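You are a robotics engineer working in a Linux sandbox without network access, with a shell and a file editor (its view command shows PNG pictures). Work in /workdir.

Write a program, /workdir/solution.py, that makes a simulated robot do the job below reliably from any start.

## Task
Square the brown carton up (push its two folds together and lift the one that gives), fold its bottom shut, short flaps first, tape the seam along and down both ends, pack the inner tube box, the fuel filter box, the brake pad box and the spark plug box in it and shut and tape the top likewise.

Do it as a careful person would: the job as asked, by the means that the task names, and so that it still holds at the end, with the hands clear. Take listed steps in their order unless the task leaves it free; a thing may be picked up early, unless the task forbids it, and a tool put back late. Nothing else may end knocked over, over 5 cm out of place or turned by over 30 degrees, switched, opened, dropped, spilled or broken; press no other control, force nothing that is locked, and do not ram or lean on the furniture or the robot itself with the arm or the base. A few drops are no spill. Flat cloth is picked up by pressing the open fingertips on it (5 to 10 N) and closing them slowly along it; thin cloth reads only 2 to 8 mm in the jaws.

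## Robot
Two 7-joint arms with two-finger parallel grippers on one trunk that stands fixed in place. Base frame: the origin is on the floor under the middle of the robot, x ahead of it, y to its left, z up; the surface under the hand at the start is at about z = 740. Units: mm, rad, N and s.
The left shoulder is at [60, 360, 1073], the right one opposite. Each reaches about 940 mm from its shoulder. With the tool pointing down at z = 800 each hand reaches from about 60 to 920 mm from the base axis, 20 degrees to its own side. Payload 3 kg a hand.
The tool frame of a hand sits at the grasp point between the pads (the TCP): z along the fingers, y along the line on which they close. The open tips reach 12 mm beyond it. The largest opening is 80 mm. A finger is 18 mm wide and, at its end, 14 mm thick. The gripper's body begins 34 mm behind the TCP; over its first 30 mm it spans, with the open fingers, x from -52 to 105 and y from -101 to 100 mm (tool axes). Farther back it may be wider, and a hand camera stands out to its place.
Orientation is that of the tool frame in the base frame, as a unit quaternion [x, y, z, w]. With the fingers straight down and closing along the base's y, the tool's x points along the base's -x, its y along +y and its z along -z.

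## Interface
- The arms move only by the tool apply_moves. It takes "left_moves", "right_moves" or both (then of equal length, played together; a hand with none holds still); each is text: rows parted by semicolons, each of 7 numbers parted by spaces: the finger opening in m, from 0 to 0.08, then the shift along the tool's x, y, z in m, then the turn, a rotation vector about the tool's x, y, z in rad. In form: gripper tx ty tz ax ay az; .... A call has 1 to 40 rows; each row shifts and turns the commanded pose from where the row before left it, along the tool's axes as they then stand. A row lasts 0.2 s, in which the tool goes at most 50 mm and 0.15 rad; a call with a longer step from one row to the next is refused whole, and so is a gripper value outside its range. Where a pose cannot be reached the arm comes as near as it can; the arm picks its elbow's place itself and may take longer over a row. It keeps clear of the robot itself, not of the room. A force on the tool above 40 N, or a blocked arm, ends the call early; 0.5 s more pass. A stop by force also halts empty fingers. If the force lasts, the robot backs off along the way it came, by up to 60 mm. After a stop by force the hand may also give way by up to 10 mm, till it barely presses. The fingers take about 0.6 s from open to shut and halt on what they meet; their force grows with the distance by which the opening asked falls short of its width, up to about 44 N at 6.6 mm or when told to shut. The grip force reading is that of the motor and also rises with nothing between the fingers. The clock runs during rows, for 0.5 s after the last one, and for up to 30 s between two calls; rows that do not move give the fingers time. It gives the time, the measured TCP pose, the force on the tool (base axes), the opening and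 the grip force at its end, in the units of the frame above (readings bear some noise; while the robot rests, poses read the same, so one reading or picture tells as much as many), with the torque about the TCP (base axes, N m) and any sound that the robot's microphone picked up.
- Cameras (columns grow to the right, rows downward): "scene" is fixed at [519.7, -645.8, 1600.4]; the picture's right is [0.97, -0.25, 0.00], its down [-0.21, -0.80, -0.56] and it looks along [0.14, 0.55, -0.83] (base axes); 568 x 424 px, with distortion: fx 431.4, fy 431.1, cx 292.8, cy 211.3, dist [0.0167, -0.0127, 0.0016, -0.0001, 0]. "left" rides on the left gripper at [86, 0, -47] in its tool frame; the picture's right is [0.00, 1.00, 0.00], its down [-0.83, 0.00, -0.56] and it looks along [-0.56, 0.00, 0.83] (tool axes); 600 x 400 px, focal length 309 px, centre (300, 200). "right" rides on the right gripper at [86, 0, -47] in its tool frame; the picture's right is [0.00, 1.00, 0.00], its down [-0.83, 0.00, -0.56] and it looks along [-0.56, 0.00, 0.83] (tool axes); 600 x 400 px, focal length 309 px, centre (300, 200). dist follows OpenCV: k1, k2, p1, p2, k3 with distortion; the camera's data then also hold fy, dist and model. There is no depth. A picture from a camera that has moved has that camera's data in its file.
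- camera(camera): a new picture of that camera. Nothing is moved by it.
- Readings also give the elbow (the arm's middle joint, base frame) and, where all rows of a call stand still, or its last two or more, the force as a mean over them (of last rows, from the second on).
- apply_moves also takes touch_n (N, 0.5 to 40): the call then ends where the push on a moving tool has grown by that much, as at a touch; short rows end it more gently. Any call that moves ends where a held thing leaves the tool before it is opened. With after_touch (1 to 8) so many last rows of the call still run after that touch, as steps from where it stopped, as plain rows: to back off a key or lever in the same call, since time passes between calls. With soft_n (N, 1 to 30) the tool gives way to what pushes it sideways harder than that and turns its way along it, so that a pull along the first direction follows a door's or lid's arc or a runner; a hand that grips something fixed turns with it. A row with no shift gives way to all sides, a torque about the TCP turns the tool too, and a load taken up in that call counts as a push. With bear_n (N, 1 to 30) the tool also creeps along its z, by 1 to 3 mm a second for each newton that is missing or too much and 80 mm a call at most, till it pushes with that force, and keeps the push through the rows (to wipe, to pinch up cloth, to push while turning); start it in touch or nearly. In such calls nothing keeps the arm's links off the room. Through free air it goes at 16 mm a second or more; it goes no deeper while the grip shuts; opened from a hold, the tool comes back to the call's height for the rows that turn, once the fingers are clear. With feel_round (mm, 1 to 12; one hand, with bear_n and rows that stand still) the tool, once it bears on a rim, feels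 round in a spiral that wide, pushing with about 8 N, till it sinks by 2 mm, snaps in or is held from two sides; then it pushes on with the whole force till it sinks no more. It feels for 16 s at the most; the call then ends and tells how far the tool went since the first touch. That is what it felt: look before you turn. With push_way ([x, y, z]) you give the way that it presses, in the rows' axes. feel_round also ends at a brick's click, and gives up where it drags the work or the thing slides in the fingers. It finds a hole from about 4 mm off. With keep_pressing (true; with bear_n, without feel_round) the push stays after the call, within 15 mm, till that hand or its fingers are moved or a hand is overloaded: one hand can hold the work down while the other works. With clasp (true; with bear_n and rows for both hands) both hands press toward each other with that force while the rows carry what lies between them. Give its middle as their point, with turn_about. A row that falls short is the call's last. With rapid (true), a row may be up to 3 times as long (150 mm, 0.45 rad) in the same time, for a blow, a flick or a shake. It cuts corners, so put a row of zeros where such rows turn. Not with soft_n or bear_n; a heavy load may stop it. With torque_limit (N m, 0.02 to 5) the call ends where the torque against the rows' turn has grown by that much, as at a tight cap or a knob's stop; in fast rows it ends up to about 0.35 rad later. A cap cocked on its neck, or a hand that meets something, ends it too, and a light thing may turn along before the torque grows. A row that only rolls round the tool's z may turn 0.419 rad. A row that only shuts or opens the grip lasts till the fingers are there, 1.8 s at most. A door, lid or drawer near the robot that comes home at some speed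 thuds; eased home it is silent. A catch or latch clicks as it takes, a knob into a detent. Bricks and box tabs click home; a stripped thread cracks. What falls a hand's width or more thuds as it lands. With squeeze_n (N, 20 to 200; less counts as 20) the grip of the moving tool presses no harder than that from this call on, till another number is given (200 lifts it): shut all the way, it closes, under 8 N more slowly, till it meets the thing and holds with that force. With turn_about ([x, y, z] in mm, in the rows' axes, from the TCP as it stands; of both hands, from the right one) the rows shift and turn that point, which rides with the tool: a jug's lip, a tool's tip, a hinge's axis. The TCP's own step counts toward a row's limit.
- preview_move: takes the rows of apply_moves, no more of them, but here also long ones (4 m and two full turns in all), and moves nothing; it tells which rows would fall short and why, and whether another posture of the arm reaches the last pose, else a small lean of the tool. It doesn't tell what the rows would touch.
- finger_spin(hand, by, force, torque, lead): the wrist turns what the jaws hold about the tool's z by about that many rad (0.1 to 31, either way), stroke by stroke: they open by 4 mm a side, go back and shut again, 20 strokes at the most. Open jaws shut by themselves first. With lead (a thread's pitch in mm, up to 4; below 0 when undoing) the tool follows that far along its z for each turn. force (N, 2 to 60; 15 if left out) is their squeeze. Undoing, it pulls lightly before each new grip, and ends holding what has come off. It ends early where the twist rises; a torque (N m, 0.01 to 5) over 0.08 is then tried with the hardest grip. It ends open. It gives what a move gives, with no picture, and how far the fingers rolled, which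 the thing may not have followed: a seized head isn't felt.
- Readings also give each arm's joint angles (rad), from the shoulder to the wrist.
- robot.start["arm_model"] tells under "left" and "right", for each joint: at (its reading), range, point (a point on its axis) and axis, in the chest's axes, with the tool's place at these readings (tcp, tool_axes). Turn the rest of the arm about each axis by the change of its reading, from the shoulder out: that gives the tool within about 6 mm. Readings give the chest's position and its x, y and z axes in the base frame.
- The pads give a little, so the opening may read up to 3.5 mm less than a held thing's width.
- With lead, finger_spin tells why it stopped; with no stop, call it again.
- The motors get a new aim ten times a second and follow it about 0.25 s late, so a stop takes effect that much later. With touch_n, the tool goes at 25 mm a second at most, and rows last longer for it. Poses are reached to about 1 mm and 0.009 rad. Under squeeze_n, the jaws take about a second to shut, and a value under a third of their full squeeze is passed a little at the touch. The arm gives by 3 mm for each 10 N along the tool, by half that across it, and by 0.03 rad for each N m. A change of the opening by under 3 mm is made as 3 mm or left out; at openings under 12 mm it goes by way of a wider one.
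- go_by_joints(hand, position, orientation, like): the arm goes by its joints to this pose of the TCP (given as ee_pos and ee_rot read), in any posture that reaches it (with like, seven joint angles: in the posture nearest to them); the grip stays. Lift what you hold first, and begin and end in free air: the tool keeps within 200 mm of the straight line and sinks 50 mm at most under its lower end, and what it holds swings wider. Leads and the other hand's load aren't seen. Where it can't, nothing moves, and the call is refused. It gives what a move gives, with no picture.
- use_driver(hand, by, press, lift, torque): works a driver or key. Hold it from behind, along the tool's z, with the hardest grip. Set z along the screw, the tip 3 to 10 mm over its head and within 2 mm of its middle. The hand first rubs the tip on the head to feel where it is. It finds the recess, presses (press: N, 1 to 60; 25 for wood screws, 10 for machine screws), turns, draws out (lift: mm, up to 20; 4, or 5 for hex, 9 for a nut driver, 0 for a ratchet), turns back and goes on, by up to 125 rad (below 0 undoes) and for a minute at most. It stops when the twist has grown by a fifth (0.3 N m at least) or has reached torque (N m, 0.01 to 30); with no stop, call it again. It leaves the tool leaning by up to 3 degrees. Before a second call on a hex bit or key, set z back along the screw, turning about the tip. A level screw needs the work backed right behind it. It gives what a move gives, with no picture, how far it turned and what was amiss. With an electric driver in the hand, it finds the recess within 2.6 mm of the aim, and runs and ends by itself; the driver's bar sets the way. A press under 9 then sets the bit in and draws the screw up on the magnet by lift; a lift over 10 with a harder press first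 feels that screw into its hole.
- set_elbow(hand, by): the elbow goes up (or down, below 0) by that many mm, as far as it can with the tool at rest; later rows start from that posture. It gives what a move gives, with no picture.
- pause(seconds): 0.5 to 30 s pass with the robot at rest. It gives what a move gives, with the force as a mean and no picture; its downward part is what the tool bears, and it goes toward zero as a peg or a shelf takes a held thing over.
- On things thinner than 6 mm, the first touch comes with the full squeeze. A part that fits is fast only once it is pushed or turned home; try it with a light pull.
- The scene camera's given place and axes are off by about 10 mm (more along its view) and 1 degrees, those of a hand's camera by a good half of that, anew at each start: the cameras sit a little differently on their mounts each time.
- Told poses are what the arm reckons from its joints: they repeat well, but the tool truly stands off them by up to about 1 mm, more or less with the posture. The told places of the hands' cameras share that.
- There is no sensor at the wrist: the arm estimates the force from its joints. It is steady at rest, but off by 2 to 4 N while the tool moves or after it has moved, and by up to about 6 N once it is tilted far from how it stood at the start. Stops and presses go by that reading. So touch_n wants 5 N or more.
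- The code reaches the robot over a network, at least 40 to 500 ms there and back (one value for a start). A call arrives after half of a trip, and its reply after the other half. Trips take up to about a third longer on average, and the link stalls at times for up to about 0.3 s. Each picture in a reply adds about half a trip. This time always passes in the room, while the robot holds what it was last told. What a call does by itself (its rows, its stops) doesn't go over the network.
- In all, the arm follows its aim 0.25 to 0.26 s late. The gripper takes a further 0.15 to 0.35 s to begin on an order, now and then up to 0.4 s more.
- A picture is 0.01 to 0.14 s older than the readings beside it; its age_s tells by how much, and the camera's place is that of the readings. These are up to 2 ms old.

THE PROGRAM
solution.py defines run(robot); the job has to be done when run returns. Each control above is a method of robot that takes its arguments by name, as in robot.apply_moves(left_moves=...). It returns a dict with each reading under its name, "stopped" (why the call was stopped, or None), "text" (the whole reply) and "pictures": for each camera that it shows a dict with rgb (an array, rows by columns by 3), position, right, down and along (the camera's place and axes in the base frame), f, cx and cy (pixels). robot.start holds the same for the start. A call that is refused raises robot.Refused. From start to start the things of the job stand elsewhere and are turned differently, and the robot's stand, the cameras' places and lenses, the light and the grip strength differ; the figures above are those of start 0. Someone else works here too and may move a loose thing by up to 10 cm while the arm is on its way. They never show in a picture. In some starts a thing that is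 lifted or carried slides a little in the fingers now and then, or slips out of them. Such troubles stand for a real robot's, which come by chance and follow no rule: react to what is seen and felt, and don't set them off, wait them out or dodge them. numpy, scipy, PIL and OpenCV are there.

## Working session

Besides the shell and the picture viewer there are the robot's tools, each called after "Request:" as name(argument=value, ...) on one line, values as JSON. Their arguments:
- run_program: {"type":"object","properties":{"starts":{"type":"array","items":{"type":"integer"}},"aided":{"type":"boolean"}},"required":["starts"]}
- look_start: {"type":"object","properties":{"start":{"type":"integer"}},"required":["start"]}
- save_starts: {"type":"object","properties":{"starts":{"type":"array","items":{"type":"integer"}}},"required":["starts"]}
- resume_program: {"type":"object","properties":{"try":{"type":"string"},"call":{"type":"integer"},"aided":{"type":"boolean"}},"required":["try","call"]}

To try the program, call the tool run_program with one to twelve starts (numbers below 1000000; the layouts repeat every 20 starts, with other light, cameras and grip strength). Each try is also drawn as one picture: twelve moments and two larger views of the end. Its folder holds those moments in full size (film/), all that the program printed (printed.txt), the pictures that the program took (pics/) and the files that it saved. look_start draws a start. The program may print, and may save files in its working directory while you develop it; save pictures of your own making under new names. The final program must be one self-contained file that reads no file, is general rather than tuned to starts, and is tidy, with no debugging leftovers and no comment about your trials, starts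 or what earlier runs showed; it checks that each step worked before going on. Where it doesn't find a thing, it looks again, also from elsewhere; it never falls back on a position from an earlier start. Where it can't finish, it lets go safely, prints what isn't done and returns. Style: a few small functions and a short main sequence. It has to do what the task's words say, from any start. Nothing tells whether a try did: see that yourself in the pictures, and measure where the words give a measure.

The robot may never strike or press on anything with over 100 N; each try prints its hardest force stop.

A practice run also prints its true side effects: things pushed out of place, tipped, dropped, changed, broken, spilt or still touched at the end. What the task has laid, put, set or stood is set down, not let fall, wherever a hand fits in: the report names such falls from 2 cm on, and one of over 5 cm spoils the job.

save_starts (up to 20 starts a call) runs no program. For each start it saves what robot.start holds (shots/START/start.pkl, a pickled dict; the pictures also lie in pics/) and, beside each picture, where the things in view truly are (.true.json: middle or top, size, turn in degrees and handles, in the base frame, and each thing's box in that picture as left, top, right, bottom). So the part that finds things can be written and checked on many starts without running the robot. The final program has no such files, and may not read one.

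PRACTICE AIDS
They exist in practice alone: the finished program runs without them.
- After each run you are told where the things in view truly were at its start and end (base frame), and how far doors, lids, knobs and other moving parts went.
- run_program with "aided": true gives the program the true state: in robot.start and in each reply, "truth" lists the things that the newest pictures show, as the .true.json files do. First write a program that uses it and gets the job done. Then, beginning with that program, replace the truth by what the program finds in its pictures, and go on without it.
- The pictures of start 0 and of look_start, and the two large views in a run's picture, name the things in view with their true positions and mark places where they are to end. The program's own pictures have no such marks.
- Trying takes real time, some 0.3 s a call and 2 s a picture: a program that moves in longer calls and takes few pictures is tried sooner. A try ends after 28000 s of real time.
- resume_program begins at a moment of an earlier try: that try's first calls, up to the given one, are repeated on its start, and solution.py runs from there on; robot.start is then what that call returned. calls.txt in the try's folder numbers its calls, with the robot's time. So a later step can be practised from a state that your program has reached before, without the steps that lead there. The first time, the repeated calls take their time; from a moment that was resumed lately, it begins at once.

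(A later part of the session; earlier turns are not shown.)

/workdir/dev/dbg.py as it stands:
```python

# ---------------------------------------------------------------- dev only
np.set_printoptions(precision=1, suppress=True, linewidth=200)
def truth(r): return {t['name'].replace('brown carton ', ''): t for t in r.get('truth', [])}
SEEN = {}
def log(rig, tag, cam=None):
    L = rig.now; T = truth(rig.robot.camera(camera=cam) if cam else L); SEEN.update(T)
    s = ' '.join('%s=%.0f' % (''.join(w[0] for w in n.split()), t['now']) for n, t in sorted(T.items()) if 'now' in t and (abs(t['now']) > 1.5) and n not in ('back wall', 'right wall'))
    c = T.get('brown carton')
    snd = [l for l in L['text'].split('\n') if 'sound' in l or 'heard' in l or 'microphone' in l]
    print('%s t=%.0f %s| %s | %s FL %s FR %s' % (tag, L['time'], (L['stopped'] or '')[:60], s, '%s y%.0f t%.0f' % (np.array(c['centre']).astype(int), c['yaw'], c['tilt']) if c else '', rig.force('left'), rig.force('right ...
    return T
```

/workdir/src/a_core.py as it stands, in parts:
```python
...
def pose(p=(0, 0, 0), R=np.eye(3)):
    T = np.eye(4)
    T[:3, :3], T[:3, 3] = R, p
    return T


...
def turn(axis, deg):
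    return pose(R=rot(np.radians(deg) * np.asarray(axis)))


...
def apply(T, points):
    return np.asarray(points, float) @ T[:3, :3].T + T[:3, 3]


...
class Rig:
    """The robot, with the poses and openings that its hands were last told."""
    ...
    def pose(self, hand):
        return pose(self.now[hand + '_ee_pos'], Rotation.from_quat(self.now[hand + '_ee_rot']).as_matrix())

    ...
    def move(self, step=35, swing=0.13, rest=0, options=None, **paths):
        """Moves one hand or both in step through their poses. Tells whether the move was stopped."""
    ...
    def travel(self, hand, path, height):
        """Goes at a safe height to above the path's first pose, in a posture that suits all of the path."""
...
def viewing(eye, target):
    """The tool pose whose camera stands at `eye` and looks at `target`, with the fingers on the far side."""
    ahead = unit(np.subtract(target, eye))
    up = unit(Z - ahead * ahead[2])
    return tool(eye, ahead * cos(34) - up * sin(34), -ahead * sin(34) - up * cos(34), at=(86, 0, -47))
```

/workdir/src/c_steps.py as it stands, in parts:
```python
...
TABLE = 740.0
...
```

View /workdir/v/a.png

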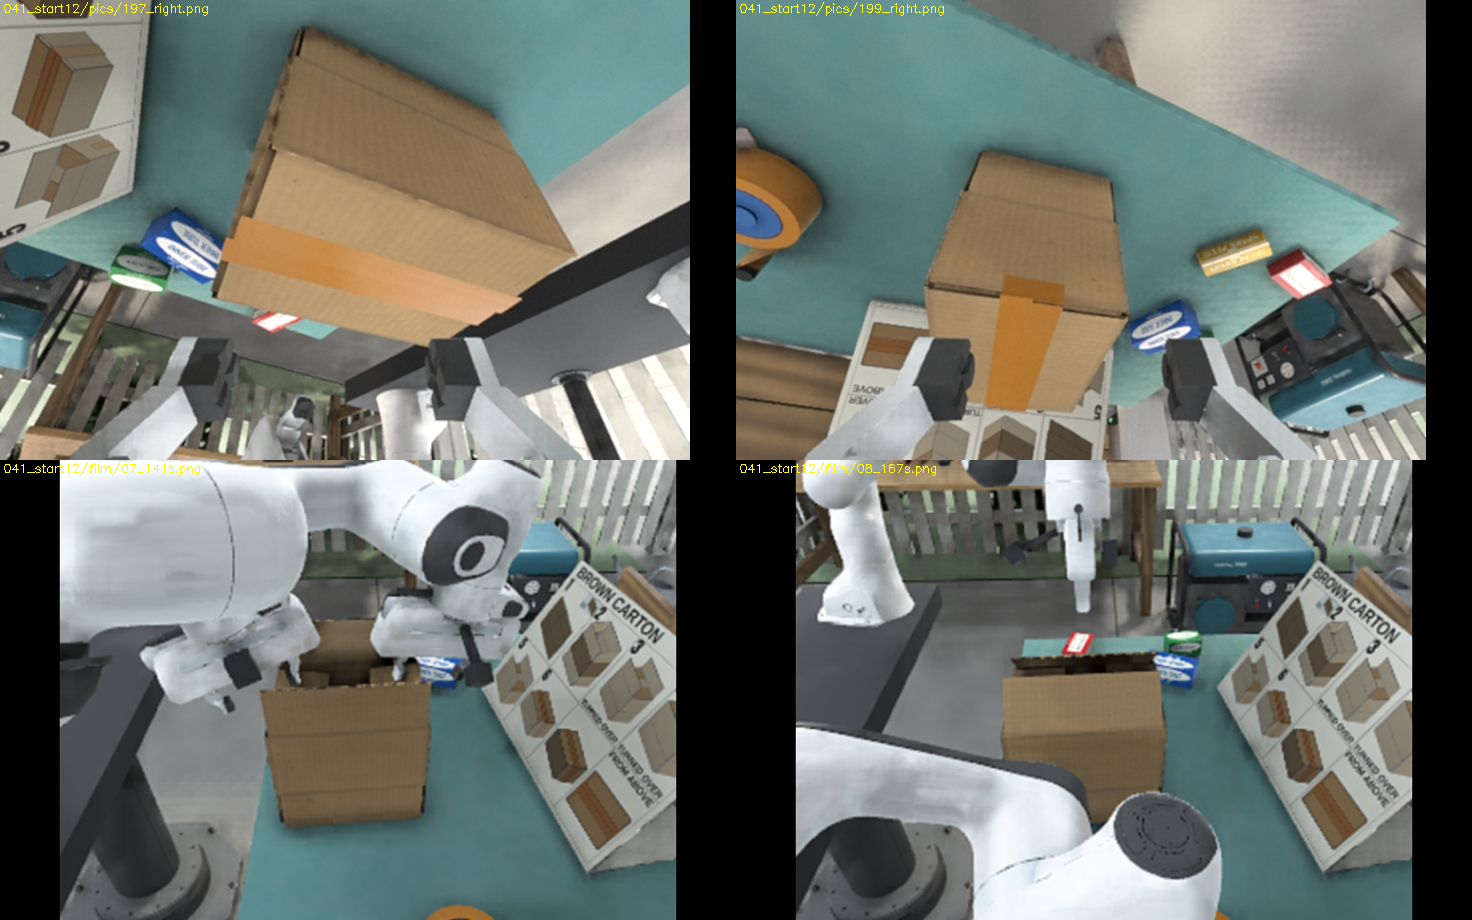

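```bash
cd /workdir && ls && cat build.sh last.sh && cat src/a_core.py
```

```text
__pycache__
build.sh
dev
last.sh
mont.py
pics
runs
shots
solution.py
src
start0
v
#!/bin/bash
# build.sh [experiment]: solution.py = src/*.py (+ dev/dbg.py + experiment)
cd /workdir
if [ -n "$1" ]; then cat src/*.py dev/dbg.py dev/$1.py > solution.py; else cat src/*.py > solution.py; fi
python3 -m py_compile solution.py
#!/bin/bash
R=$(ls -d /workdir/runs/* | tail -1); echo $R; cut -c1-${W:-260} $R/printed.txt
"""Squares a flat carton up, tapes its bottom, packs four boxes and tapes its top.

Lengths are in mm, angles in degrees (joints in rad), poses are 4 x 4 matrices in the base frame.
"""
import cv2
import numpy as np
from scipy.optimize import least_squares
from scipy.spatial.transform import Rotation

HANDS = ('left', 'right')
SIDE = {'left': 1, 'right': -1}
X, Y, Z = np.eye(3)


class Trouble(Exception):
    """A step has not worked."""


# ---------------------------------------------------------------- geometry

def unit(v):
    return np.asarray(v, float) / np.linalg.norm(v)


def sin(deg):
    return np.sin(np.radians(deg))


def cos(deg):
    return np.cos(np.radians(deg))


def rot(vec):
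    return cv2.Rodrigues(np.array(vec, float))[0]


def rotvec(R):
    return cv2.Rodrigues(np.ascontiguousarray(R))[0].ravel()


def pose(p=(0, 0, 0), R=np.eye(3)):
    T = np.eye(4)
    T[:3, :3], T[:3, 3] = R, p
    return T


def shift(x=0, y=0, z=0):
    return pose((x, y, z))


def turn(axis, deg):
    return pose(R=rot(np.radians(deg) * np.asarray(axis)))


def inv(T):
    return pose(-T[:3, :3].T @ T[:3, 3], T[:3, :3].T)


def apply(T, points):
    return np.asarray(points, float) @ T[:3, :3].T + T[:3, 3]


def tool(point, along, camera_side, at=(0, 0, 0)):
    """The tool pose that has its point `at` on `point`, with the fingers `along` a direction."""
    z = unit(along)
    x = unit(camera_side - z * (z @ camera_side))
    R = np.column_stack([x, np.cross(z, x), z])
    return pose(np.asarray(point, float) - R @ at, R)


def between(A, B, s):
    R = A[:3, :3] @ rot(s * rotvec(A[:3, :3].T @ B[:3, :3]))
    return pose(A[:3, 3] + s * (B[:3, 3] - A[:3, 3]), R)


def gap(A, B):
    """The distance (mm) and the angle (rad) between two poses."""
    return np.linalg.norm(A[:3, 3] - B[:3, 3]), np.linalg.norm(rotvec(A[:3, :3].T @ B[:3, :3]))


# ---------------------------------------------------------------- the arms

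class Arm:
    """A model of one arm that follows a path as the real one does (damped least squares)."""

    def __init__(self, start, hand):
        model, chest = start['arm_model'][hand], np.array(start['chest position'])
        self.side, self.at = SIDE[hand], np.array(model['at'])
        self.low, self.high = np.array(model['range']).T
        self.points = np.array(model['point']) + chest
        self.axes = np.array([unit(a) for a in model['axis']])
        self.cross = np.array([np.cross(np.eye(3), a) for a in self.axes])
        self.tcp = pose(np.array(model['tcp']) + chest, rot(rotvec(np.array(model['tool_axes']).T)))

    def forward(self, q):
        """The tool's pose and each joint's point and axis."""
        d = (q - self.at)[:, None, None]
        T = np.tile(np.eye(4), (7, 1, 1))
        T[:, :3, :3] += np.sin(d) * self.cross + (1 - np.cos(d)) * self.cross @ self.cross
        T[:, :3, 3] = self.points - np.einsum('nij,nj->ni', T[:, :3, :3], self.points)
        for i in range(1, 7):
            T[i] = T[i - 1] @ T[i]
        points = np.einsum('nij,nj->ni', T[:, :3, :3], self.points) + T[:, :3, 3]
        return T[6] @ self.tcp, points, np.einsum('nij,nj->ni', T[:, :3, :3], self.axes)

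    def solve(self, goal, q, rounds=40, weight=1.0):
        """Joint angles near q for a pose, or None. With weight 0 only the position counts."""
        for _ in range(rounds):
            T, points, axes = self.forward(q)
            miss = np.r_[(goal[:3, 3] - T[:3, 3]) / 300, weight * rotvec(goal[:3, :3] @ T[:3, :3].T)]
            if np.abs(miss).max() < 1e-3:
                return q
            arm = (T[:3, 3] - points) / 300
            J = np.vstack([(axes[:, [1, 2, 0]] * arm[:, [2, 0, 1]] - axes[:, [2, 0, 1]] * arm[:, [1, 2, 0]]).T, weight * axes.T])
            step = J.T @ np.linalg.solve(J @ J.T + 1e-3 * np.eye(6), miss)
            free = (q + step > self.low) & (q + step < self.high)
            if not free.all():
                J = J * free
                step = J.T @ np.linalg.solve(J @ J.T + 1e-3 * np.eye(6), miss)
            q = np.clip(q + step * 0.4 / max(0.4, np.abs(step).max()), self.low, self.high)
        return None

    def ease(self, q):
        """How far (about in rad) a posture is from joint limits, the table and the trunk."""
        points = self.forward(q)[1]
        elbow, wrist = points[3], points[5]
        return min((q - self.low).min(), (self.high - q).min(), q[3] - 0.35, (elbow[2] - 950) / 250,
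                   (self.side * elbow[1] - 60) / 250, (wrist[2] - 850) / 100)

    def follow(self, q, path):
        """The least ease on a path that begins in the posture q (below 0: not all is reached), and the last posture."""
        A, least = self.forward(q)[0], self.ease(q)
        for B in path:
            mm, rad = gap(A, B)
            count = int(max(mm / 60, rad / 0.25)) + 1
            for k in range(1, count + 1):
                q = self.solve(between(A, B, k / count), q, 10)
                if q is None:
                    return -9.0, None
                least = min(least, self.ease(q))
            A = B
        return least, q

    def best_posture(self, path, q, tries=24):
        """The posture in which to begin a path, preferring those near q, and its ease."""
        rng = np.random.default_rng(0)
        seeds = [q] + list(rng.uniform([-1.2, -0.3, -1.2, 1, -2, 0.2, -3.6], [1.2, 1.2, 1.2, 2.8, 2, 2.5, 2], (tries, 7)))
        found, best = [], (-np.inf, None, -9.0)
        for seed in seeds:
            new = self.solve(path[0], seed)
            if new is not None and all(np.abs(new - old).max() > 0.25 for old in found):
                found.append(new)
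                ease = self.follow(new, path[1:])[0]
                score = min(ease, 0.5) - 0.04 * np.abs(new - q).sum()
                if score > best[0]:
                    best = score, new, ease
        return best[1:]


class Rig:
    """The robot, with the poses and openings that its hands were last told."""

    def __init__(self, robot):
        self.robot, self.now = robot, robot.start
        self.arm = {h: Arm(robot.start, h) for h in HANDS}
        self.aim = {h: self.pose(h) for h in HANDS}
        self.jaw = {h: min(80.0, self.width(h)) for h in HANDS}

    def pose(self, hand):
        return pose(self.now[hand + '_ee_pos'], Rotation.from_quat(self.now[hand + '_ee_rot']).as_matrix())

    def joints(self, hand):
        return np.array(self.now[hand + '_joint angles'])

    def force(self, hand):
        return np.array(self.now[hand + '_contact_force'])

    def width(self, hand):
        return self.now[hand + '_gripper_width']

    def rows(self, hand, path):
        rows = []
        for A, B in zip([self.aim[hand]] + path, path):
            D = inv(A) @ B
            rows.append(' '.join('%.6f' % v for v in (self.jaw[hand] / 1000, *D[:3, 3] / 1000, *rotvec(D[:3, :3]))))
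        return '; '.join(rows)

    def move(self, step=35, swing=0.13, rest=0, options=None, **paths):
        """Moves one hand or both in step through their poses. Tells whether the move was stopped."""
        paths = {h: list(p) if np.ndim(p) == 3 else [p] for h, p in paths.items()}
        fine = {h: [self.aim[h]] for h in paths}
        for goals in zip(*paths.values()):
            legs = {h: (fine[h][-1], goal) for h, goal in zip(paths, goals)}
            count = int(max(max(mm / step, rad / swing) for mm, rad in (gap(*leg) for leg in legs.values()))) + 1
            for h, leg in legs.items():
                fine[h] += [between(*leg, k / count) for k in range(1, count + 1)]
        fine = {h: p[1:] + p[-1:] * rest for h, p in fine.items()}
        for first in range(0, len(next(iter(fine.values()))), 40):
            part = {h: p[first:first + 40] for h, p in fine.items()}
            self.now = self.robot.apply_moves(**{h + '_moves': self.rows(h, p) for h, p in part.items()}, **(options or {}))
            for h, p in part.items():
                mm, rad = gap(self.pose(h), p[-1])
                self.aim[h] = self.pose(h) if self.now['stopped'] or mm > 15 or rad > 0.1 else p[-1]
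            if self.now['stopped']:
                return True
        return False

    def grip(self, squeeze=None, **openings):
        self.jaw.update(openings)
        self.move(options=squeeze and {'squeeze_n': squeeze}, **{h: self.aim[h] for h in openings})

    def hop(self, hand, T, q):
        self.now = self.robot.go_by_joints(hand=hand, position=T[:3, 3].tolist(), like=q.tolist(),
                                           orientation=Rotation.from_matrix(T[:3, :3]).as_quat().tolist())
        self.aim[hand] = self.pose(hand)

    def swing_to(self, hand, T, q, depth=0):
        """Goes by the joints to the pose T in the posture q, halving the way where the arm refuses."""
        try:
            return self.hop(hand, T, q)
        except self.robot.Refused as why:
            print('      refused', depth, why)
            if depth == 3:
                raise Trouble('the %s arm finds no way' % hand)
        arm = self.arm[hand]
        half = (self.joints(hand) + q) / 2
        level = arm.solve(between(self.aim[hand], T, 0.5), half, weight=0.0)
        half = half if level is None else level
        self.swing_to(hand, arm.forward(half)[0], half, depth + 1)
        self.swing_to(hand, T, q, depth + 1)

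    def travel(self, hand, path, height):
        """Goes at a safe height to above the path's first pose, in a posture that suits all of the path."""
        arm = self.arm[hand]
        up, over = raised(self.aim[hand], height), raised(path[0], height)
        ease = arm.follow(self.joints(hand), [up, over] + path)[0]
        q, best = (None, -9) if ease > 0.4 else arm.best_posture([over] + path, self.joints(hand))
        print('      travel', hand, 'ease %.2f best %.2f' % (ease, best), None if q is None else np.round(q, 2))
        if max(ease, best) < 0:
            raise Trouble('the %s arm does not reach' % hand)
        if ease > min(best - 0.1, 0.4):
            self.move(48, **{hand: [up, over]})
        else:
            self.move(48, **{hand: up})
            self.swing_to(hand, over, q)


def raised(T, height):
    return shift(z=max(0, height - T[2, 3])) @ T


def viewing(eye, target):
    """The tool pose whose camera stands at `eye` and looks at `target`, with the fingers on the far side."""
    ahead = unit(np.subtract(target, eye))
    up = unit(Z - ahead * ahead[2])
    return tool(eye, ahead * cos(34) - up * sin(34), -ahead * sin(34) - up * cos(34), at=(86, 0, -47))
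```

```bash
cd /workdir && cat src/c_steps.py dev/dbg.py && for f in e4 e5 e6 e7 e8; do echo "#### $f"; cat dev/$f.py; done
```

```text
# ---------------------------------------------------------------- the carton

TABLE = 740.0
LONG, SHORT, DEEP, FLAP, CARD = 210.0, 150.0, 111.0, 75.0, 3.5
SAFE = TABLE + 300


def fold_poses(edge, left, right, lean, press=0.0):
    """Both hands with the sides of their fingers on the two folds. `edge` is the frame of the crease that rests
    on the table; the long wall rises from it to the left by the angle `left`, the short one by `right`."""
    skin = CARD * sin((left + right) / 2) - press
    folds = {'left': (0, LONG * cos(left) + skin, 4 + LONG * sin(left)),
             'right': (0, -SHORT * cos(right) - skin, 4 + SHORT * sin(right))}
    return {h: edge @ tool(folds[h], (0, -s * sin(lean[h]), -cos(lean[h])), s * Y, at=(-9, 0, 8)) for h, s in SIDE.items()}


def together(steps):
    return {h: [s[h] for s in steps] for h in HANDS}


def clasp_poses(middle, spot, squeeze):
    """Both hands with their fingertips on the long walls, leaning towards the robot and ready to roll away from it."""
    top = X * sin(-70) + Z * cos(-70)
    return {h: middle @ tool((spot[0], s * (SHORT / 2 + CARD - squeeze), spot[1]), -s * Y * cos(25) - top * sin(25),
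                             top, at=(9, 0, 12)) for h, s in SIDE.items()}


def flap_pose(hinge, out, camera, angle, radius, lean, jaw=80.0):
    """The inner finger of open jaws on the outside of a flap that is folded by `angle`; `out` points away from the carton."""
    along, face = Z * cos(angle) - out * sin(angle), out * cos(angle) + Z * sin(angle)
    tip = hinge + radius * along + face * (CARD + 7 * (abs(cos(angle + lean)) + abs(sin(angle + lean))))
    T = tool(tip, -Z * cos(lean) - out * sin(lean), camera)
    return T @ shift(y=np.sign(T[:3, 1] @ out) * (jaw / 2 + 7), z=-5)

# ---------------------------------------------------------------- dev only
np.set_printoptions(precision=1, suppress=True, linewidth=200)
def truth(r): return {t['name'].replace('brown carton ', ''): t for t in r.get('truth', [])}
SEEN = {}
def log(rig, tag, cam=None):
    L = rig.now; T = truth(rig.robot.camera(camera=cam) if cam else L); SEEN.update(T)
    s = ' '.join('%s=%.0f' % (''.join(w[0] for w in n.split()), t['now']) for n, t in sorted(T.items()) if 'now' in t and (abs(t['now']) > 1.5) and n not in ('back wall', 'right wall'))
    c = T.get('brown carton')
    snd = [l for l in L['text'].split('\n') if 'sound' in l or 'heard' in l or 'microphone' in l]
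    print('%s t=%.0f %s| %s | %s FL %s FR %s' % (tag, L['time'], (L['stopped'] or '')[:60], s, '%s y%.0f t%.0f' % (np.array(c['centre']).astype(int), c['yaw'], c['tilt']) if c else '', rig.force('left'), rig.force('right')), *snd)
    return T
#### e4
def square(rig, edge):
    def flat(press, lift):
        return {h: shift(z=lift + {'left': 1, 'right': 3}[h] + 0) @ T for h, T in fold_poses(edge, 0, 0, {'left': 0, 'right': 0}, press).items()}
    def arc(a):
        lean = np.clip((a - 30) * 0.4, 0, 32)
        return fold_poses(edge, a / 2, a / 2, {'left': lean, 'right': lean}, max(0, 14 - a / 2.5))
    rig.jaw.update(left=40, right=40)
    for h in HANDS: rig.travel(h, [flat(-8, 0)[h], arc(60)[h], arc(135)[h]], TABLE + 200)
    rig.move(**together([flat(-8, 20), flat(-8, 0)])); log(rig, 'down')
    rig.move(step=4, **together([flat(*p) for p in ((6, 0), (6, 0), (6, 6), (6, 6), (13, 6), (15, 8))])); log(rig, 'push')
    rig.move(step=8, **together([arc(a) for a in (12, 20, 30, 45, 60, 75, 90, 105, 120, 128, 133)])); log(rig, 'open')
    rig.move(step=8, **together([fold_poses(edge, le, ri, {'left': ll, 'right': lr}) for le, ri, ll, lr in ((60, 55, 32, 32), (62, 36, 32, 28), (65, 24, 32, 20), (68, 16, 32, 20))]))
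    rig.move(step=5, right=shift(y=-48, z=24) @ rig.aim['right']); log(rig, 'right off')
    rig.move(step=5, left=shift(y=36, z=18) @ rig.aim['left']); log(rig, 'free', 'scene')

def run(robot):
    rig = Rig(robot)
    c = truth(robot.start)['brown carton']
    edge = pose((*c['centre'][:2], TABLE)) @ turn(Z, c['yaw'] + 90) @ shift(y=-105)
    square(rig, edge)
    base = edge @ shift(y=-76)
    def K(a, lift, dy=0): return base @ shift(y=dy, z=108.5 * cos(a) + 130.5 * sin(a) + lift) @ turn(Y, a)
    def H(K, sq): return clasp_poses(K, (0, 38), sq)
    rig.jaw.update(left=44, right=44)
    way = [K(0, 0), K(0, 12)] + [K(a, 12, a) for a in range(10, 91, 10)] + [K(90, 2, 90)]
    for h in HANDS:
        rig.move(**{h: raised(shift(y=SIDE[h] * 60) @ rig.aim[h], TABLE + 280)})
        rig.travel(h, [H(way[0], -75)[h]] + [H(k, 4)[h] for k in way], TABLE + 280)
    rig.move(**H(way[0], -75)); log(rig, 'beside')
    rig.move(step=10, **H(way[0], -3)); log(rig, 'near')
    rig.move(step=3, **H(way[0], 4)); log(rig, 'squeeze')
    for k in way[1:]:
        rig.move(step=15, swing=0.08, **H(k, 4)); log(rig, 'turn')
    for sq in (0, -4, -10, -20, -50):
        rig.move(step=4, **H(K(90, 0, 90), sq)); log(rig, 'off %d' % sq)
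    for h in HANDS: rig.move(**{h: raised(shift(y=SIDE[h] * 60) @ rig.aim[h], TABLE + 380)})
    log(rig, 'free', 'scene')
    print(rig.joints('left'), rig.joints('right'))
#### e5
def cp(middle, spot, squeeze, lean, rise):
    top = X * sin(lean) + Z * cos(lean)
    return {h: middle @ tool((spot[0], s * (SHORT / 2 + CARD - squeeze), spot[1]), -s * Y * cos(rise) - top * sin(rise),
                             top, at=(9, 0, 12)) for h, s in SIDE.items()}
def run(robot):
    rig = Rig(robot)
    edge = pose((626, -163, TABLE)) @ turn(Z, 2) @ shift(y=-105)
    base = edge @ shift(y=-76)
    def K(a, lift, dy=0): return base @ shift(x=-dy * 0.5, y=dy, z=108.5 * cos(a) + 130.5 * sin(a) + lift) @ turn(Y, a)
    def H(K, sq): return cp(K, (0, 30), sq, -58, 14)
    rig.jaw.update(left=44, right=44)
    rig.aim = H(K(70, 12), 4)
    C = {'clasp': True, 'bear_n': 14}
    for w in [(80, 12, 40), (90, 12, 100), (90, 2, 100)]:
        rig.move(step=15, swing=0.08, options=C, **H(K(*w), 4)); T = log(rig, 'turn %s' % (w,))
    for sq in (0, -4, -10, -20, -50):
        rig.move(step=4, **H(K(90, 1, 100), sq)); log(rig, 'off %d' % sq)
    for h in HANDS: rig.move(**{h: raised(shift(y=SIDE[h] * 60) @ rig.aim[h], TABLE + 380)})
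    for h in HANDS:
        T = tool((520, -240 + SIDE[h] * 210, TABLE + 400), -Z, SIDE[h] * Y)
        rig.travel(h, [T], TABLE + 380)
    T = log(rig, 'free', 'scene'); robot.camera(camera='left'); robot.camera(camera='right')
    for k, t in T.items(): print(k, {a: b for a, b in t.items() if a not in ('name', 'box')})
    print(rig.joints('left'), rig.joints('right'))
#### e6
def run(robot):
    rig = Rig(robot)
    F = pose((578, -247.5, 927)) @ turn(Z, 2)
    def S(angle, r, lean=15, up=0):
        return {h: F @ shift(z=up) @ flap_pose(np.array([-s * 105, 0, -3.5]), -s * X, s * (Y * cos(15) - X * sin(15)), angle, r, lean) for h, s in SIDE.items()}
    rig.jaw.update(left=80, right=80)
    rig.move(**S(55, 48))
    for a, r, lean in ((155, 36, 6), (165, 35, 3), (175, 34, 0), (185, 34, 0), (195, 34, 0)):
        rig.move(step=10, **together([S(60, 46), S(90, 40), S(125, 38, 12), S(145, 37, 8), S(a, r, lean)])); log(rig, 'fold %d' % a)
        big = max(abs(rig.force(h)).max() for h in HANDS) > 20
        rig.move(step=10, **together([S(145, 37, 8), S(125, 38, 12), S(90, 40), S(55, 48)])); log(rig, 'back')
        if big: break
    rig.move(**S(40, 48, up=90)); log(rig, 'up', 'scene')
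#### e7
GRIP = shift(-42, -17, -2) @ tool((0, 0, 0), -Z, -X)
HELD = shift(-42, -17, -2) @ turn(Y, -18.5) @ tool((0, 0, 0), -Z, -X)
def gun_pose(F, x, z, psi):
    return F @ shift(x, 0, z) @ turn(Y, -psi) @ pose(R=np.column_stack([-Z, X, -Y])) @ shift(-141.5, 50.5, 0) @ HELD
def run(robot):
    rig = Rig(robot)
    F = pose((582, -248, 927)) @ turn(Z, 2)
    def S(angle, r, lean=35, up=0):
        return {h: F @ shift(z=up) @ flap_pose(np.array([0, s * 75, 0]), s * Y, -X, angle, r, lean) for h, s in SIDE.items()}
    A = ((-15, 60, 10), (0, 60, 10), (20, 56, 15), (40, 52, 20), (60, 48, 30), (75, 44, 35), (90, 42, 35), (96, 42, 35), (104, 42, 35))
    arc = [S(*a) for a in A]
    rig.jaw.update(left=80, right=80)
    rig.move(**{h: shift(z=90) @ rig.aim[h] for h in HANDS})
    rig.move(left=shift(y=160, z=20) @ rig.aim['left'], right=shift(y=-160, z=20) @ rig.aim['right'])
    for h in HANDS: rig.travel(h, [S(*A[0], up=50)[h]] + [a[h] for a in arc], TABLE + 320)
    rig.move(**arc[0]); log(rig, 'beside', 'scene')
    for a, p in zip(A[1:], arc[1:]):
        if rig.move(step=10, **p): break
        log(rig, 'fold %d' % a[0])
        if max(abs(rig.force(h)).max() for h in HANDS) > 22: break
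    rig.move(step=15, **together([S(75, 44, 35), S(40, 52, 25), S(25, 56, 20), S(25, 56, 20, 50)])); log(rig, 'released')
    gun = pose((673, -565, 769)) @ turn(Z, 20)
    rig.jaw['right'] = 60
    rig.travel('right', [shift(z=60) @ gun @ GRIP, gun @ GRIP], TABLE + 300)
    rig.move(right=shift(z=40) @ gun @ GRIP); rig.move(step=15, right=gun @ GRIP)
    rig.grip(right=0); print(rig.width('right'), rig.now['right_grasp_force'])
    rig.move(step=15, right=shift(z=80) @ gun @ GRIP); log(rig, 'lifted')
    def hold(z, lean=25): return F @ shift(-80, 0, 3.5 + z) @ turn(Y, -lean) @ tool((0, 0, 0), -Z, -X, at=(9, 0, 12))
    rig.travel('left', [hold(70), hold(0)], TABLE + 300)
    for z in (45, 20, 5, 0, -3):
        rig.move(step=12, left=hold(z)); log(rig, 'hold %d' % z)
    way = [gun_pose(F, 150, -45, 5), gun_pose(F, 120, 15, 10), gun_pose(F, -120, 15, 25), gun_pose(F, -120, -50, 48), gun_pose(F, -125, -50, 28)]
    rig.move(right=raised(rig.aim['right'], TABLE + 330))
    rig.travel('right', [shift(y=-100) @ way[0]] + way, TABLE + 330)
    rig.move(right=[shift(y=-100) @ way[0], way[0]]); T = log(rig, 'gun at start', 'scene'); print(T.get('blue tape gun'), (way[0] @ inv(HELD))[:3])
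    robot.camera(camera='left')
#### e8
HELD = shift(-42, -17, -2) @ tool((0, 0, 0), -Z, -X)
def gun_pose(F, x, z, psi):
    return F @ shift(x, 0, z) @ turn(Y, -psi) @ pose(R=np.column_stack([-Z, X, -Y])) @ shift(-141.5, 50.5, 0) @ HELD
def run(robot):
    rig = Rig(robot); rig.jaw.update(right=0, left=80)
    F = pose((581, -248.5, 927)) @ turn(Z, 2)
    def side(z, x=20): return F @ shift(z=z) @ flap_pose(np.array([x, 75, 0]), Y, -X, 90, 17, 42)
    rig.aim = {'left': side(-6), 'right': gun_pose(F, -95, 11, 2)}
    def G(x, z, psi, tag='', step=8, cam=None):
        rig.move(step=step, right=gun_pose(F, x, z, psi)); T = truth(rig.now); g = T.get('blue tape gun'); s = ''
        if g:
            N = rig.pose('right') @ inv(HELD); h = apply(inv(N), g['handles'][0]) - apply(inv(N), g['centre'])
            tw = np.degrees(np.arctan2(-h[1], -h[0]) - np.arctan2(18.3, 92.9))
            s = 'twist %.1f roller %s' % (tw, apply(inv(F) @ N @ shift(-42, -17) @ turn(Z, tw) @ shift(42, 17), (141.5, -50.5, 0)))
        print(tag, '%d %d %d' % (x, z, psi), s, rig.force('right'), rig.now['right_ft_torque'][1], [l for l in rig.now['text'].split('\n') if 'heard' in l], T['brown carton']['centre'][:2])
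    rig.move(step=5, left=side(-9))
    G(-103, 13, 2, 'end'); G(-103, 14, 25, 'lean'); G(-105, 14, 52, 'lean')
    for x, z in ((-115, 12), (-122, 7), (-124, 0), (-122, -8), (-118, -10), (-115, -12), (-114, -30), (-114, -48)): G(x, z, 52, 'round')
    for psi in (46, 40, 34, 28, 22): G(-114, -48, psi, 'cut')
    for x in (-125, -140, -160, -190): G(x, -48, 30, 'away')
    G(-190, 30, 30, 'up')
    rig.move(left=shift(y=60, z=90) @ rig.aim['left'])
    gun = pose((673, -565, 769)) @ turn(Z, 20)
    rig.move(right=shift(y=-150, z=30) @ rig.aim['right'])
    rig.travel('right', [shift(z=100) @ gun @ HELD, gun @ HELD], TABLE + 300)
    rig.move(right=shift(z=20) @ gun @ HELD); rig.move(step=6, right=shift(z=1) @ gun @ HELD); log(rig, 'gun down')
    rig.grip(right=60); rig.move(right=shift(z=100) @ gun @ HELD)
    for eye, at in (((200, -140, 140), (108, 0, -20)), ((-250, -60, 150), (-108, 0, -20))):
        T = viewing(apply(F, eye), apply(F, at))
        try: rig.travel('right', [T], TABLE + 280); log(rig, 'view', 'right')
        except Trouble as e: print(e)
```

```bash
cd /workdir && ls runs | tail -8 && ls runs/041_start12 runs/041_start12/* && ./last.sh && cat runs/041_start12/calls.txt | tail -50 | cut -c1-150; cat dev/vis.py; cat mont.py
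```

```text
034_start12
035_start12
036_start12
037_start12
038_start12
039_start12
040_start12
041_start12
runs/041_start12/calls.txt
runs/041_start12/film.png
runs/041_start12/printed.txt
runs/041_start12/solution.py

runs/041_start12:
calls.txt
film
film.png
pics
printed.txt
solution.py

runs/041_start12/film:
00_0s.png
01_27s.png
02_48s.png
03_64s.png
04_82s.png
05_107s.png
06_119s.png
07_141s.png
08_167s.png
09_197s.png
10_232s.png
11_272s.png

runs/041_start12/pics:
197_right.json
197_right.png
199_right.json
199_right.png
/workdir/runs/041_start12
end -103 13 2 twist -0.7 roller [-106.2   -0.9   15.5] [ 3.3  1.9 10.3] 0.08 [] [579.0, -171.0]
lean -103 14 25 twist -0.9 roller [-106.3   -0.5   14.2] [0.  1.6 5.5] -0.1 [] [579.0, -171.0]
lean -105 14 52 twist -0.9 roller [-106.1   -0.9   11.9] [ 2.   2.2 -0.1] -0.17 [] [579.0, -171.0]
round -115 12 52 twist -0.1 roller [-116.6   -1.8    9.8] [-0.8  2.1 -0.9] 0.06 [] [579.0, -171.0]
round -122 7 52 twist -0.8 roller [-124.1   -1.8    3.6] [ 1.9  2.5 -3.4] 0.11 [] [579.0, -171.0]
round -124 0 52 twist -0.6 roller [-126.2   -1.7   -3.6] [ 2.1  2.9 -4.5] 0.33 [] [579.0, -171.0]
round -122 -8 52 twist -0.4 roller [-124.    -0.7   -6.9] [-8.6  1.1  9.3] -0.05 ['heard: rip'] [580.0, -171.0]
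round -118 -10 52 twist -0.8 roller [-121.8   -0.8   -7.6] [-13.4  -1.   12.6] -0.21 [] [582.0, -170.0]
round -115 -12 52 twist -0.7 roller [-117.7   -1.1   -7.6] [-14.6  -0.9  17.5] -0.42 [] [585.0, -169.0]
round -114 -30 52 twist 4.5 roller [-101.6    1.6   -9.3] [-17.9  -0.8  19.3] -1.2 [] [597.0, -166.0]
round -114 -48 52 twist 10.6 roller [-88.4   0.9 -11.6] [-15.5   0.7  15.9] -1.37 [] [606.0, -164.0]
cut -114 -48 46 twist 11.7 roller [-82.4   1.1 -11. ] [-14.   -1.6  16.8] -1.49 [] [611.0, -163.0]
cut -114 -48 40 twist 13.6 roller [-74.9   1.6  -9. ] [-17.9  -2.   22.3] -1.5 [] [615.0, -162.0]
cut -114 -48 34 twist 12.9 roller [-70.9   1.8  -8.1] [-2.4  0.1  6.3] -0.72 [] [619.0, -162.0]
cut -114 -48 28 twist -0.9 roller [-106.9    2.   -38.8] [ 1.5  2.7 -4.2] 0.07 [] [633.0, -159.0]
cut -114 -48 22 twist -0.9 roller [-117.2   -1.2  -47. ] [ 1.6  1.2 -3.6] 0.04 [] [633.0, -159.0]
away -125 -48 30 twist -0.7 roller [-127.9   -0.3  -48. ] [ 1.2  1.4 -4. ] 0.24 [] [633.0, -159.0]
away -140 -48 30 twist -0.6 roller [-142.5   -0.2  -47.6] [ 2.4  1.3 -2.8] -0.03 ['heard: snap'] [633.0, -159.0]
away -160 -48 30 twist -1.0 roller [-164.5   -0.2  -48.7] [ 1.8  0.7 -3.7] -0.04 [] [633.0, -160.0]
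away -190 -48 30 twist -1.0 roller [-194.2   -0.6  -48.3] [ 2.9  2.  -3.8] 0.18 [] [633.0, -160.0]
up -190 30 30 twist -0.6 roller [-193.3   -0.5   31.2] [ 1.8  2.  -3.7] 0.16 [] [633.0, -160.0]
      travel right ease 0.38 best 0.86 [ 0.5  0.4 -1.   1.8  0.4  1.1 -1. ]
gun down t=260 | bbf=90 fbf=90 lbf=90 lw=88 rbf=90 | [ 633 -160  871] y-169 t90 FL [ 1.1  0.3 -0.8] FR [ 0.1 -0.6 -2.6]
      travel right ease 1.00 best -9.00 None
view t=268 | bbf=90 fbf=90 lbf=90 lw=88 rbf=90 | [ 633 -160  871] y-169 t90 FL [-0.1  0.7 -2.4] FR [-1.1 -1.1  0.1]
      travel right ease 0.27 best 0.33 [-0.8 -1.   0.9  2.7  0.9  1.2 -0.9]
view t=272 | bbf=90 fbf=90 lbf=90 lw=88 rbf=90 | [ 633 -160  871] y-169 t90 FL [-0.8  0.7 -1.8] FR [ 1.1 -0.3  0.6]
118 194.4 s apply_moves
119 195.6 s apply_moves
120 196.8 s apply_moves
121 197.8 s apply_moves
122 198.7 s apply_moves
123 199.7 s apply_moves
124 201.1 s apply_moves
125 202.5 s apply_moves
126 203.7 s apply_moves
127 204.9 s apply_moves
128 208.1 s apply_moves
129 210.5 s apply_moves
130 212.1 s apply_moves
131 214.1 s apply_moves
132 216.1 s apply_moves
133 217.9 s apply_moves
134 218.9 s apply_moves
135 219.9 s apply_moves
136 222.5 s apply_moves
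137 225.5 s apply_moves
138 226.5 s apply_moves
139 227.5 s apply_moves
140 228.2 s apply_moves
141 229.2 s apply_moves
142 230.0 s apply_moves
143 230.8 s apply_moves
144 232.0 s apply_moves
145 233.2 s apply_moves
146 234.4 s apply_moves
147 235.7 s apply_moves
148 237.2 s apply_moves
149 238.8 s apply_moves
150 240.0 s apply_moves
151 241.6 s apply_moves
152 242.6 s apply_moves
153 243.7 s apply_moves
154 245.2 s apply_moves
155 247.7 s apply_moves
156 249.1 s apply_moves
157 250.7 s apply_moves
158 251.6 s apply_moves
159 256.0 s go_by_joints
160 259.0 s apply_moves
161 260.4 s apply_moves
162 262.3 s apply_moves
163 263.5 s apply_moves
164 267.9 s apply_moves
165 268.0 s camera
166 271.9 s apply_moves
167 271.9 s camera
import json, cv2, numpy as np
def load(f):
    c=json.load(open(f.replace('.png','.json'))); c={k:(np.array(v) if isinstance(v,list) else v) for k,v in c.items()}
    c['bgr']=cv2.imread(f); c['rgb']=c['bgr'][:,:,::-1].copy(); return c
def proj(c,P):
    d=np.asarray(P,float)-c['position']; z=d@c['along']; x=d@c['right']/z; y=d@c['down']/z
    if 'dist' in c:
        k1,k2,p1,p2,k3=c['dist']; r2=x*x+y*y; k=1+k1*r2+k2*r2*r2+k3*r2**3
        x,y=x*k+2*p1*x*y+p2*(r2+2*x*x), y*k+p1*(r2+2*y*y)+2*p2*x*y
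    return np.stack([c['cx']+c['f']*x,c['cy']+c.get('fy',c['f'])*y],-1)
def ortho(c,o,ex,ey,xr,yr,s=3,grid=10):
    xs=np.arange(xr[0],xr[1],1/s); ys=np.arange(yr[1],yr[0],-1/s)
    P=np.array(o,float)+xs[None,:,None]*np.array(ex,float)+ys[:,None,None]*np.array(ey,float)
    uv=proj(c,P).astype(np.float32)
    im=cv2.remap(c['bgr'],uv[...,0]-0.5,uv[...,1]-0.5,cv2.INTER_CUBIC)
    if grid:
        ov=im.copy()
        for x in range(int(np.ceil(xr[0]/grid)*grid),int(xr[1]),grid):
            u=int((x-xr[0])*s); cv2.line(ov,(u,0),(u,im.shape[0]),(255,255,255) if x%(grid*5) else (0,255,255),1)
        for y in range(int(np.ceil(yr[0]/grid)*grid),int(yr[1]),grid):
            v=int((yr[1]-y)*s); cv2.line(ov,(0,v),(im.shape[1],v),(255,255,255) if y%(grid*5) else (0,255,255),1)
        im=cv2.addWeighted(im,0.75,ov,0.25,0)
        for x in range(int(np.ceil(xr[0]/grid)*grid),int(xr[1]),grid):
            if x%(grid*5)==0: cv2.putText(im,str(x),(int((x-xr[0])*s),12),0,0.45,(0,255,255),1)
        for y in range(int(np.ceil(yr[0]/grid)*grid),int(yr[1]),grid):
            if y%(grid*5)==0: cv2.putText(im,str(y),(0,int((yr[1]-y)*s)),0,0.45,(0,255,255),1)
    return im
import sys, cv2, numpy as np
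def mont(files, out, cols=2, scale=1.0, label=True):
    ims=[]
    for f in files:
        im=cv2.imread(f)
        if scale!=1: im=cv2.resize(im,None,fx=scale,fy=scale,interpolation=cv2.INTER_AREA if scale<1 else cv2.INTER_CUBIC)
        if label: cv2.putText(im,'/'.join(f.split('/')[-3:])[-34:],(3,12),0,0.4,(0,255,255),1)
        ims.append(im)
    h=max(i.shape[0] for i in ims); w=max(i.shape[1] for i in ims)
    rows=(len(ims)+cols-1)//cols
    M=np.zeros((rows*h,cols*w,3),np.uint8)
    for k,i in enumerate(ims):
        M[(k//cols)*h:(k//cols)*h+i.shape[0],(k%cols)*w:(k%cols)*w+i.shape[1]]=i
    cv2.imwrite(out,M)
if __name__=='__main__':
    mont(sys.argv[4:],sys.argv[1],int(sys.argv[2]),float(sys.argv[3]))
```

```bash
cd /workdir && cat > dev/e9.py <<'EOF'
def run(robot):
    rig = Rig(robot)
    g = truth(robot.start)['blue tape gun']; print(g)
    G = pose(g['centre']) @ turn(Z, g['yaw'])
    for eye, at in (((110, -20, 150), (112, -20, 0)), ((30, -20, 170), (32, -20, 0)), ((110, -150, 100), (120, -30, 0)), ((230, -60, 100), (120, -30, 0)), ((130, 90, 100), (120, -30, 0))):
        T = viewing(apply(G, eye), apply(G, at))
        try: rig.travel('right', [T], TABLE + 250); rig.move(right=T); robot.camera(camera='right')
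        except Trouble as e: print(e)
EOF
./build.sh e9
```

```text
(no output)
```

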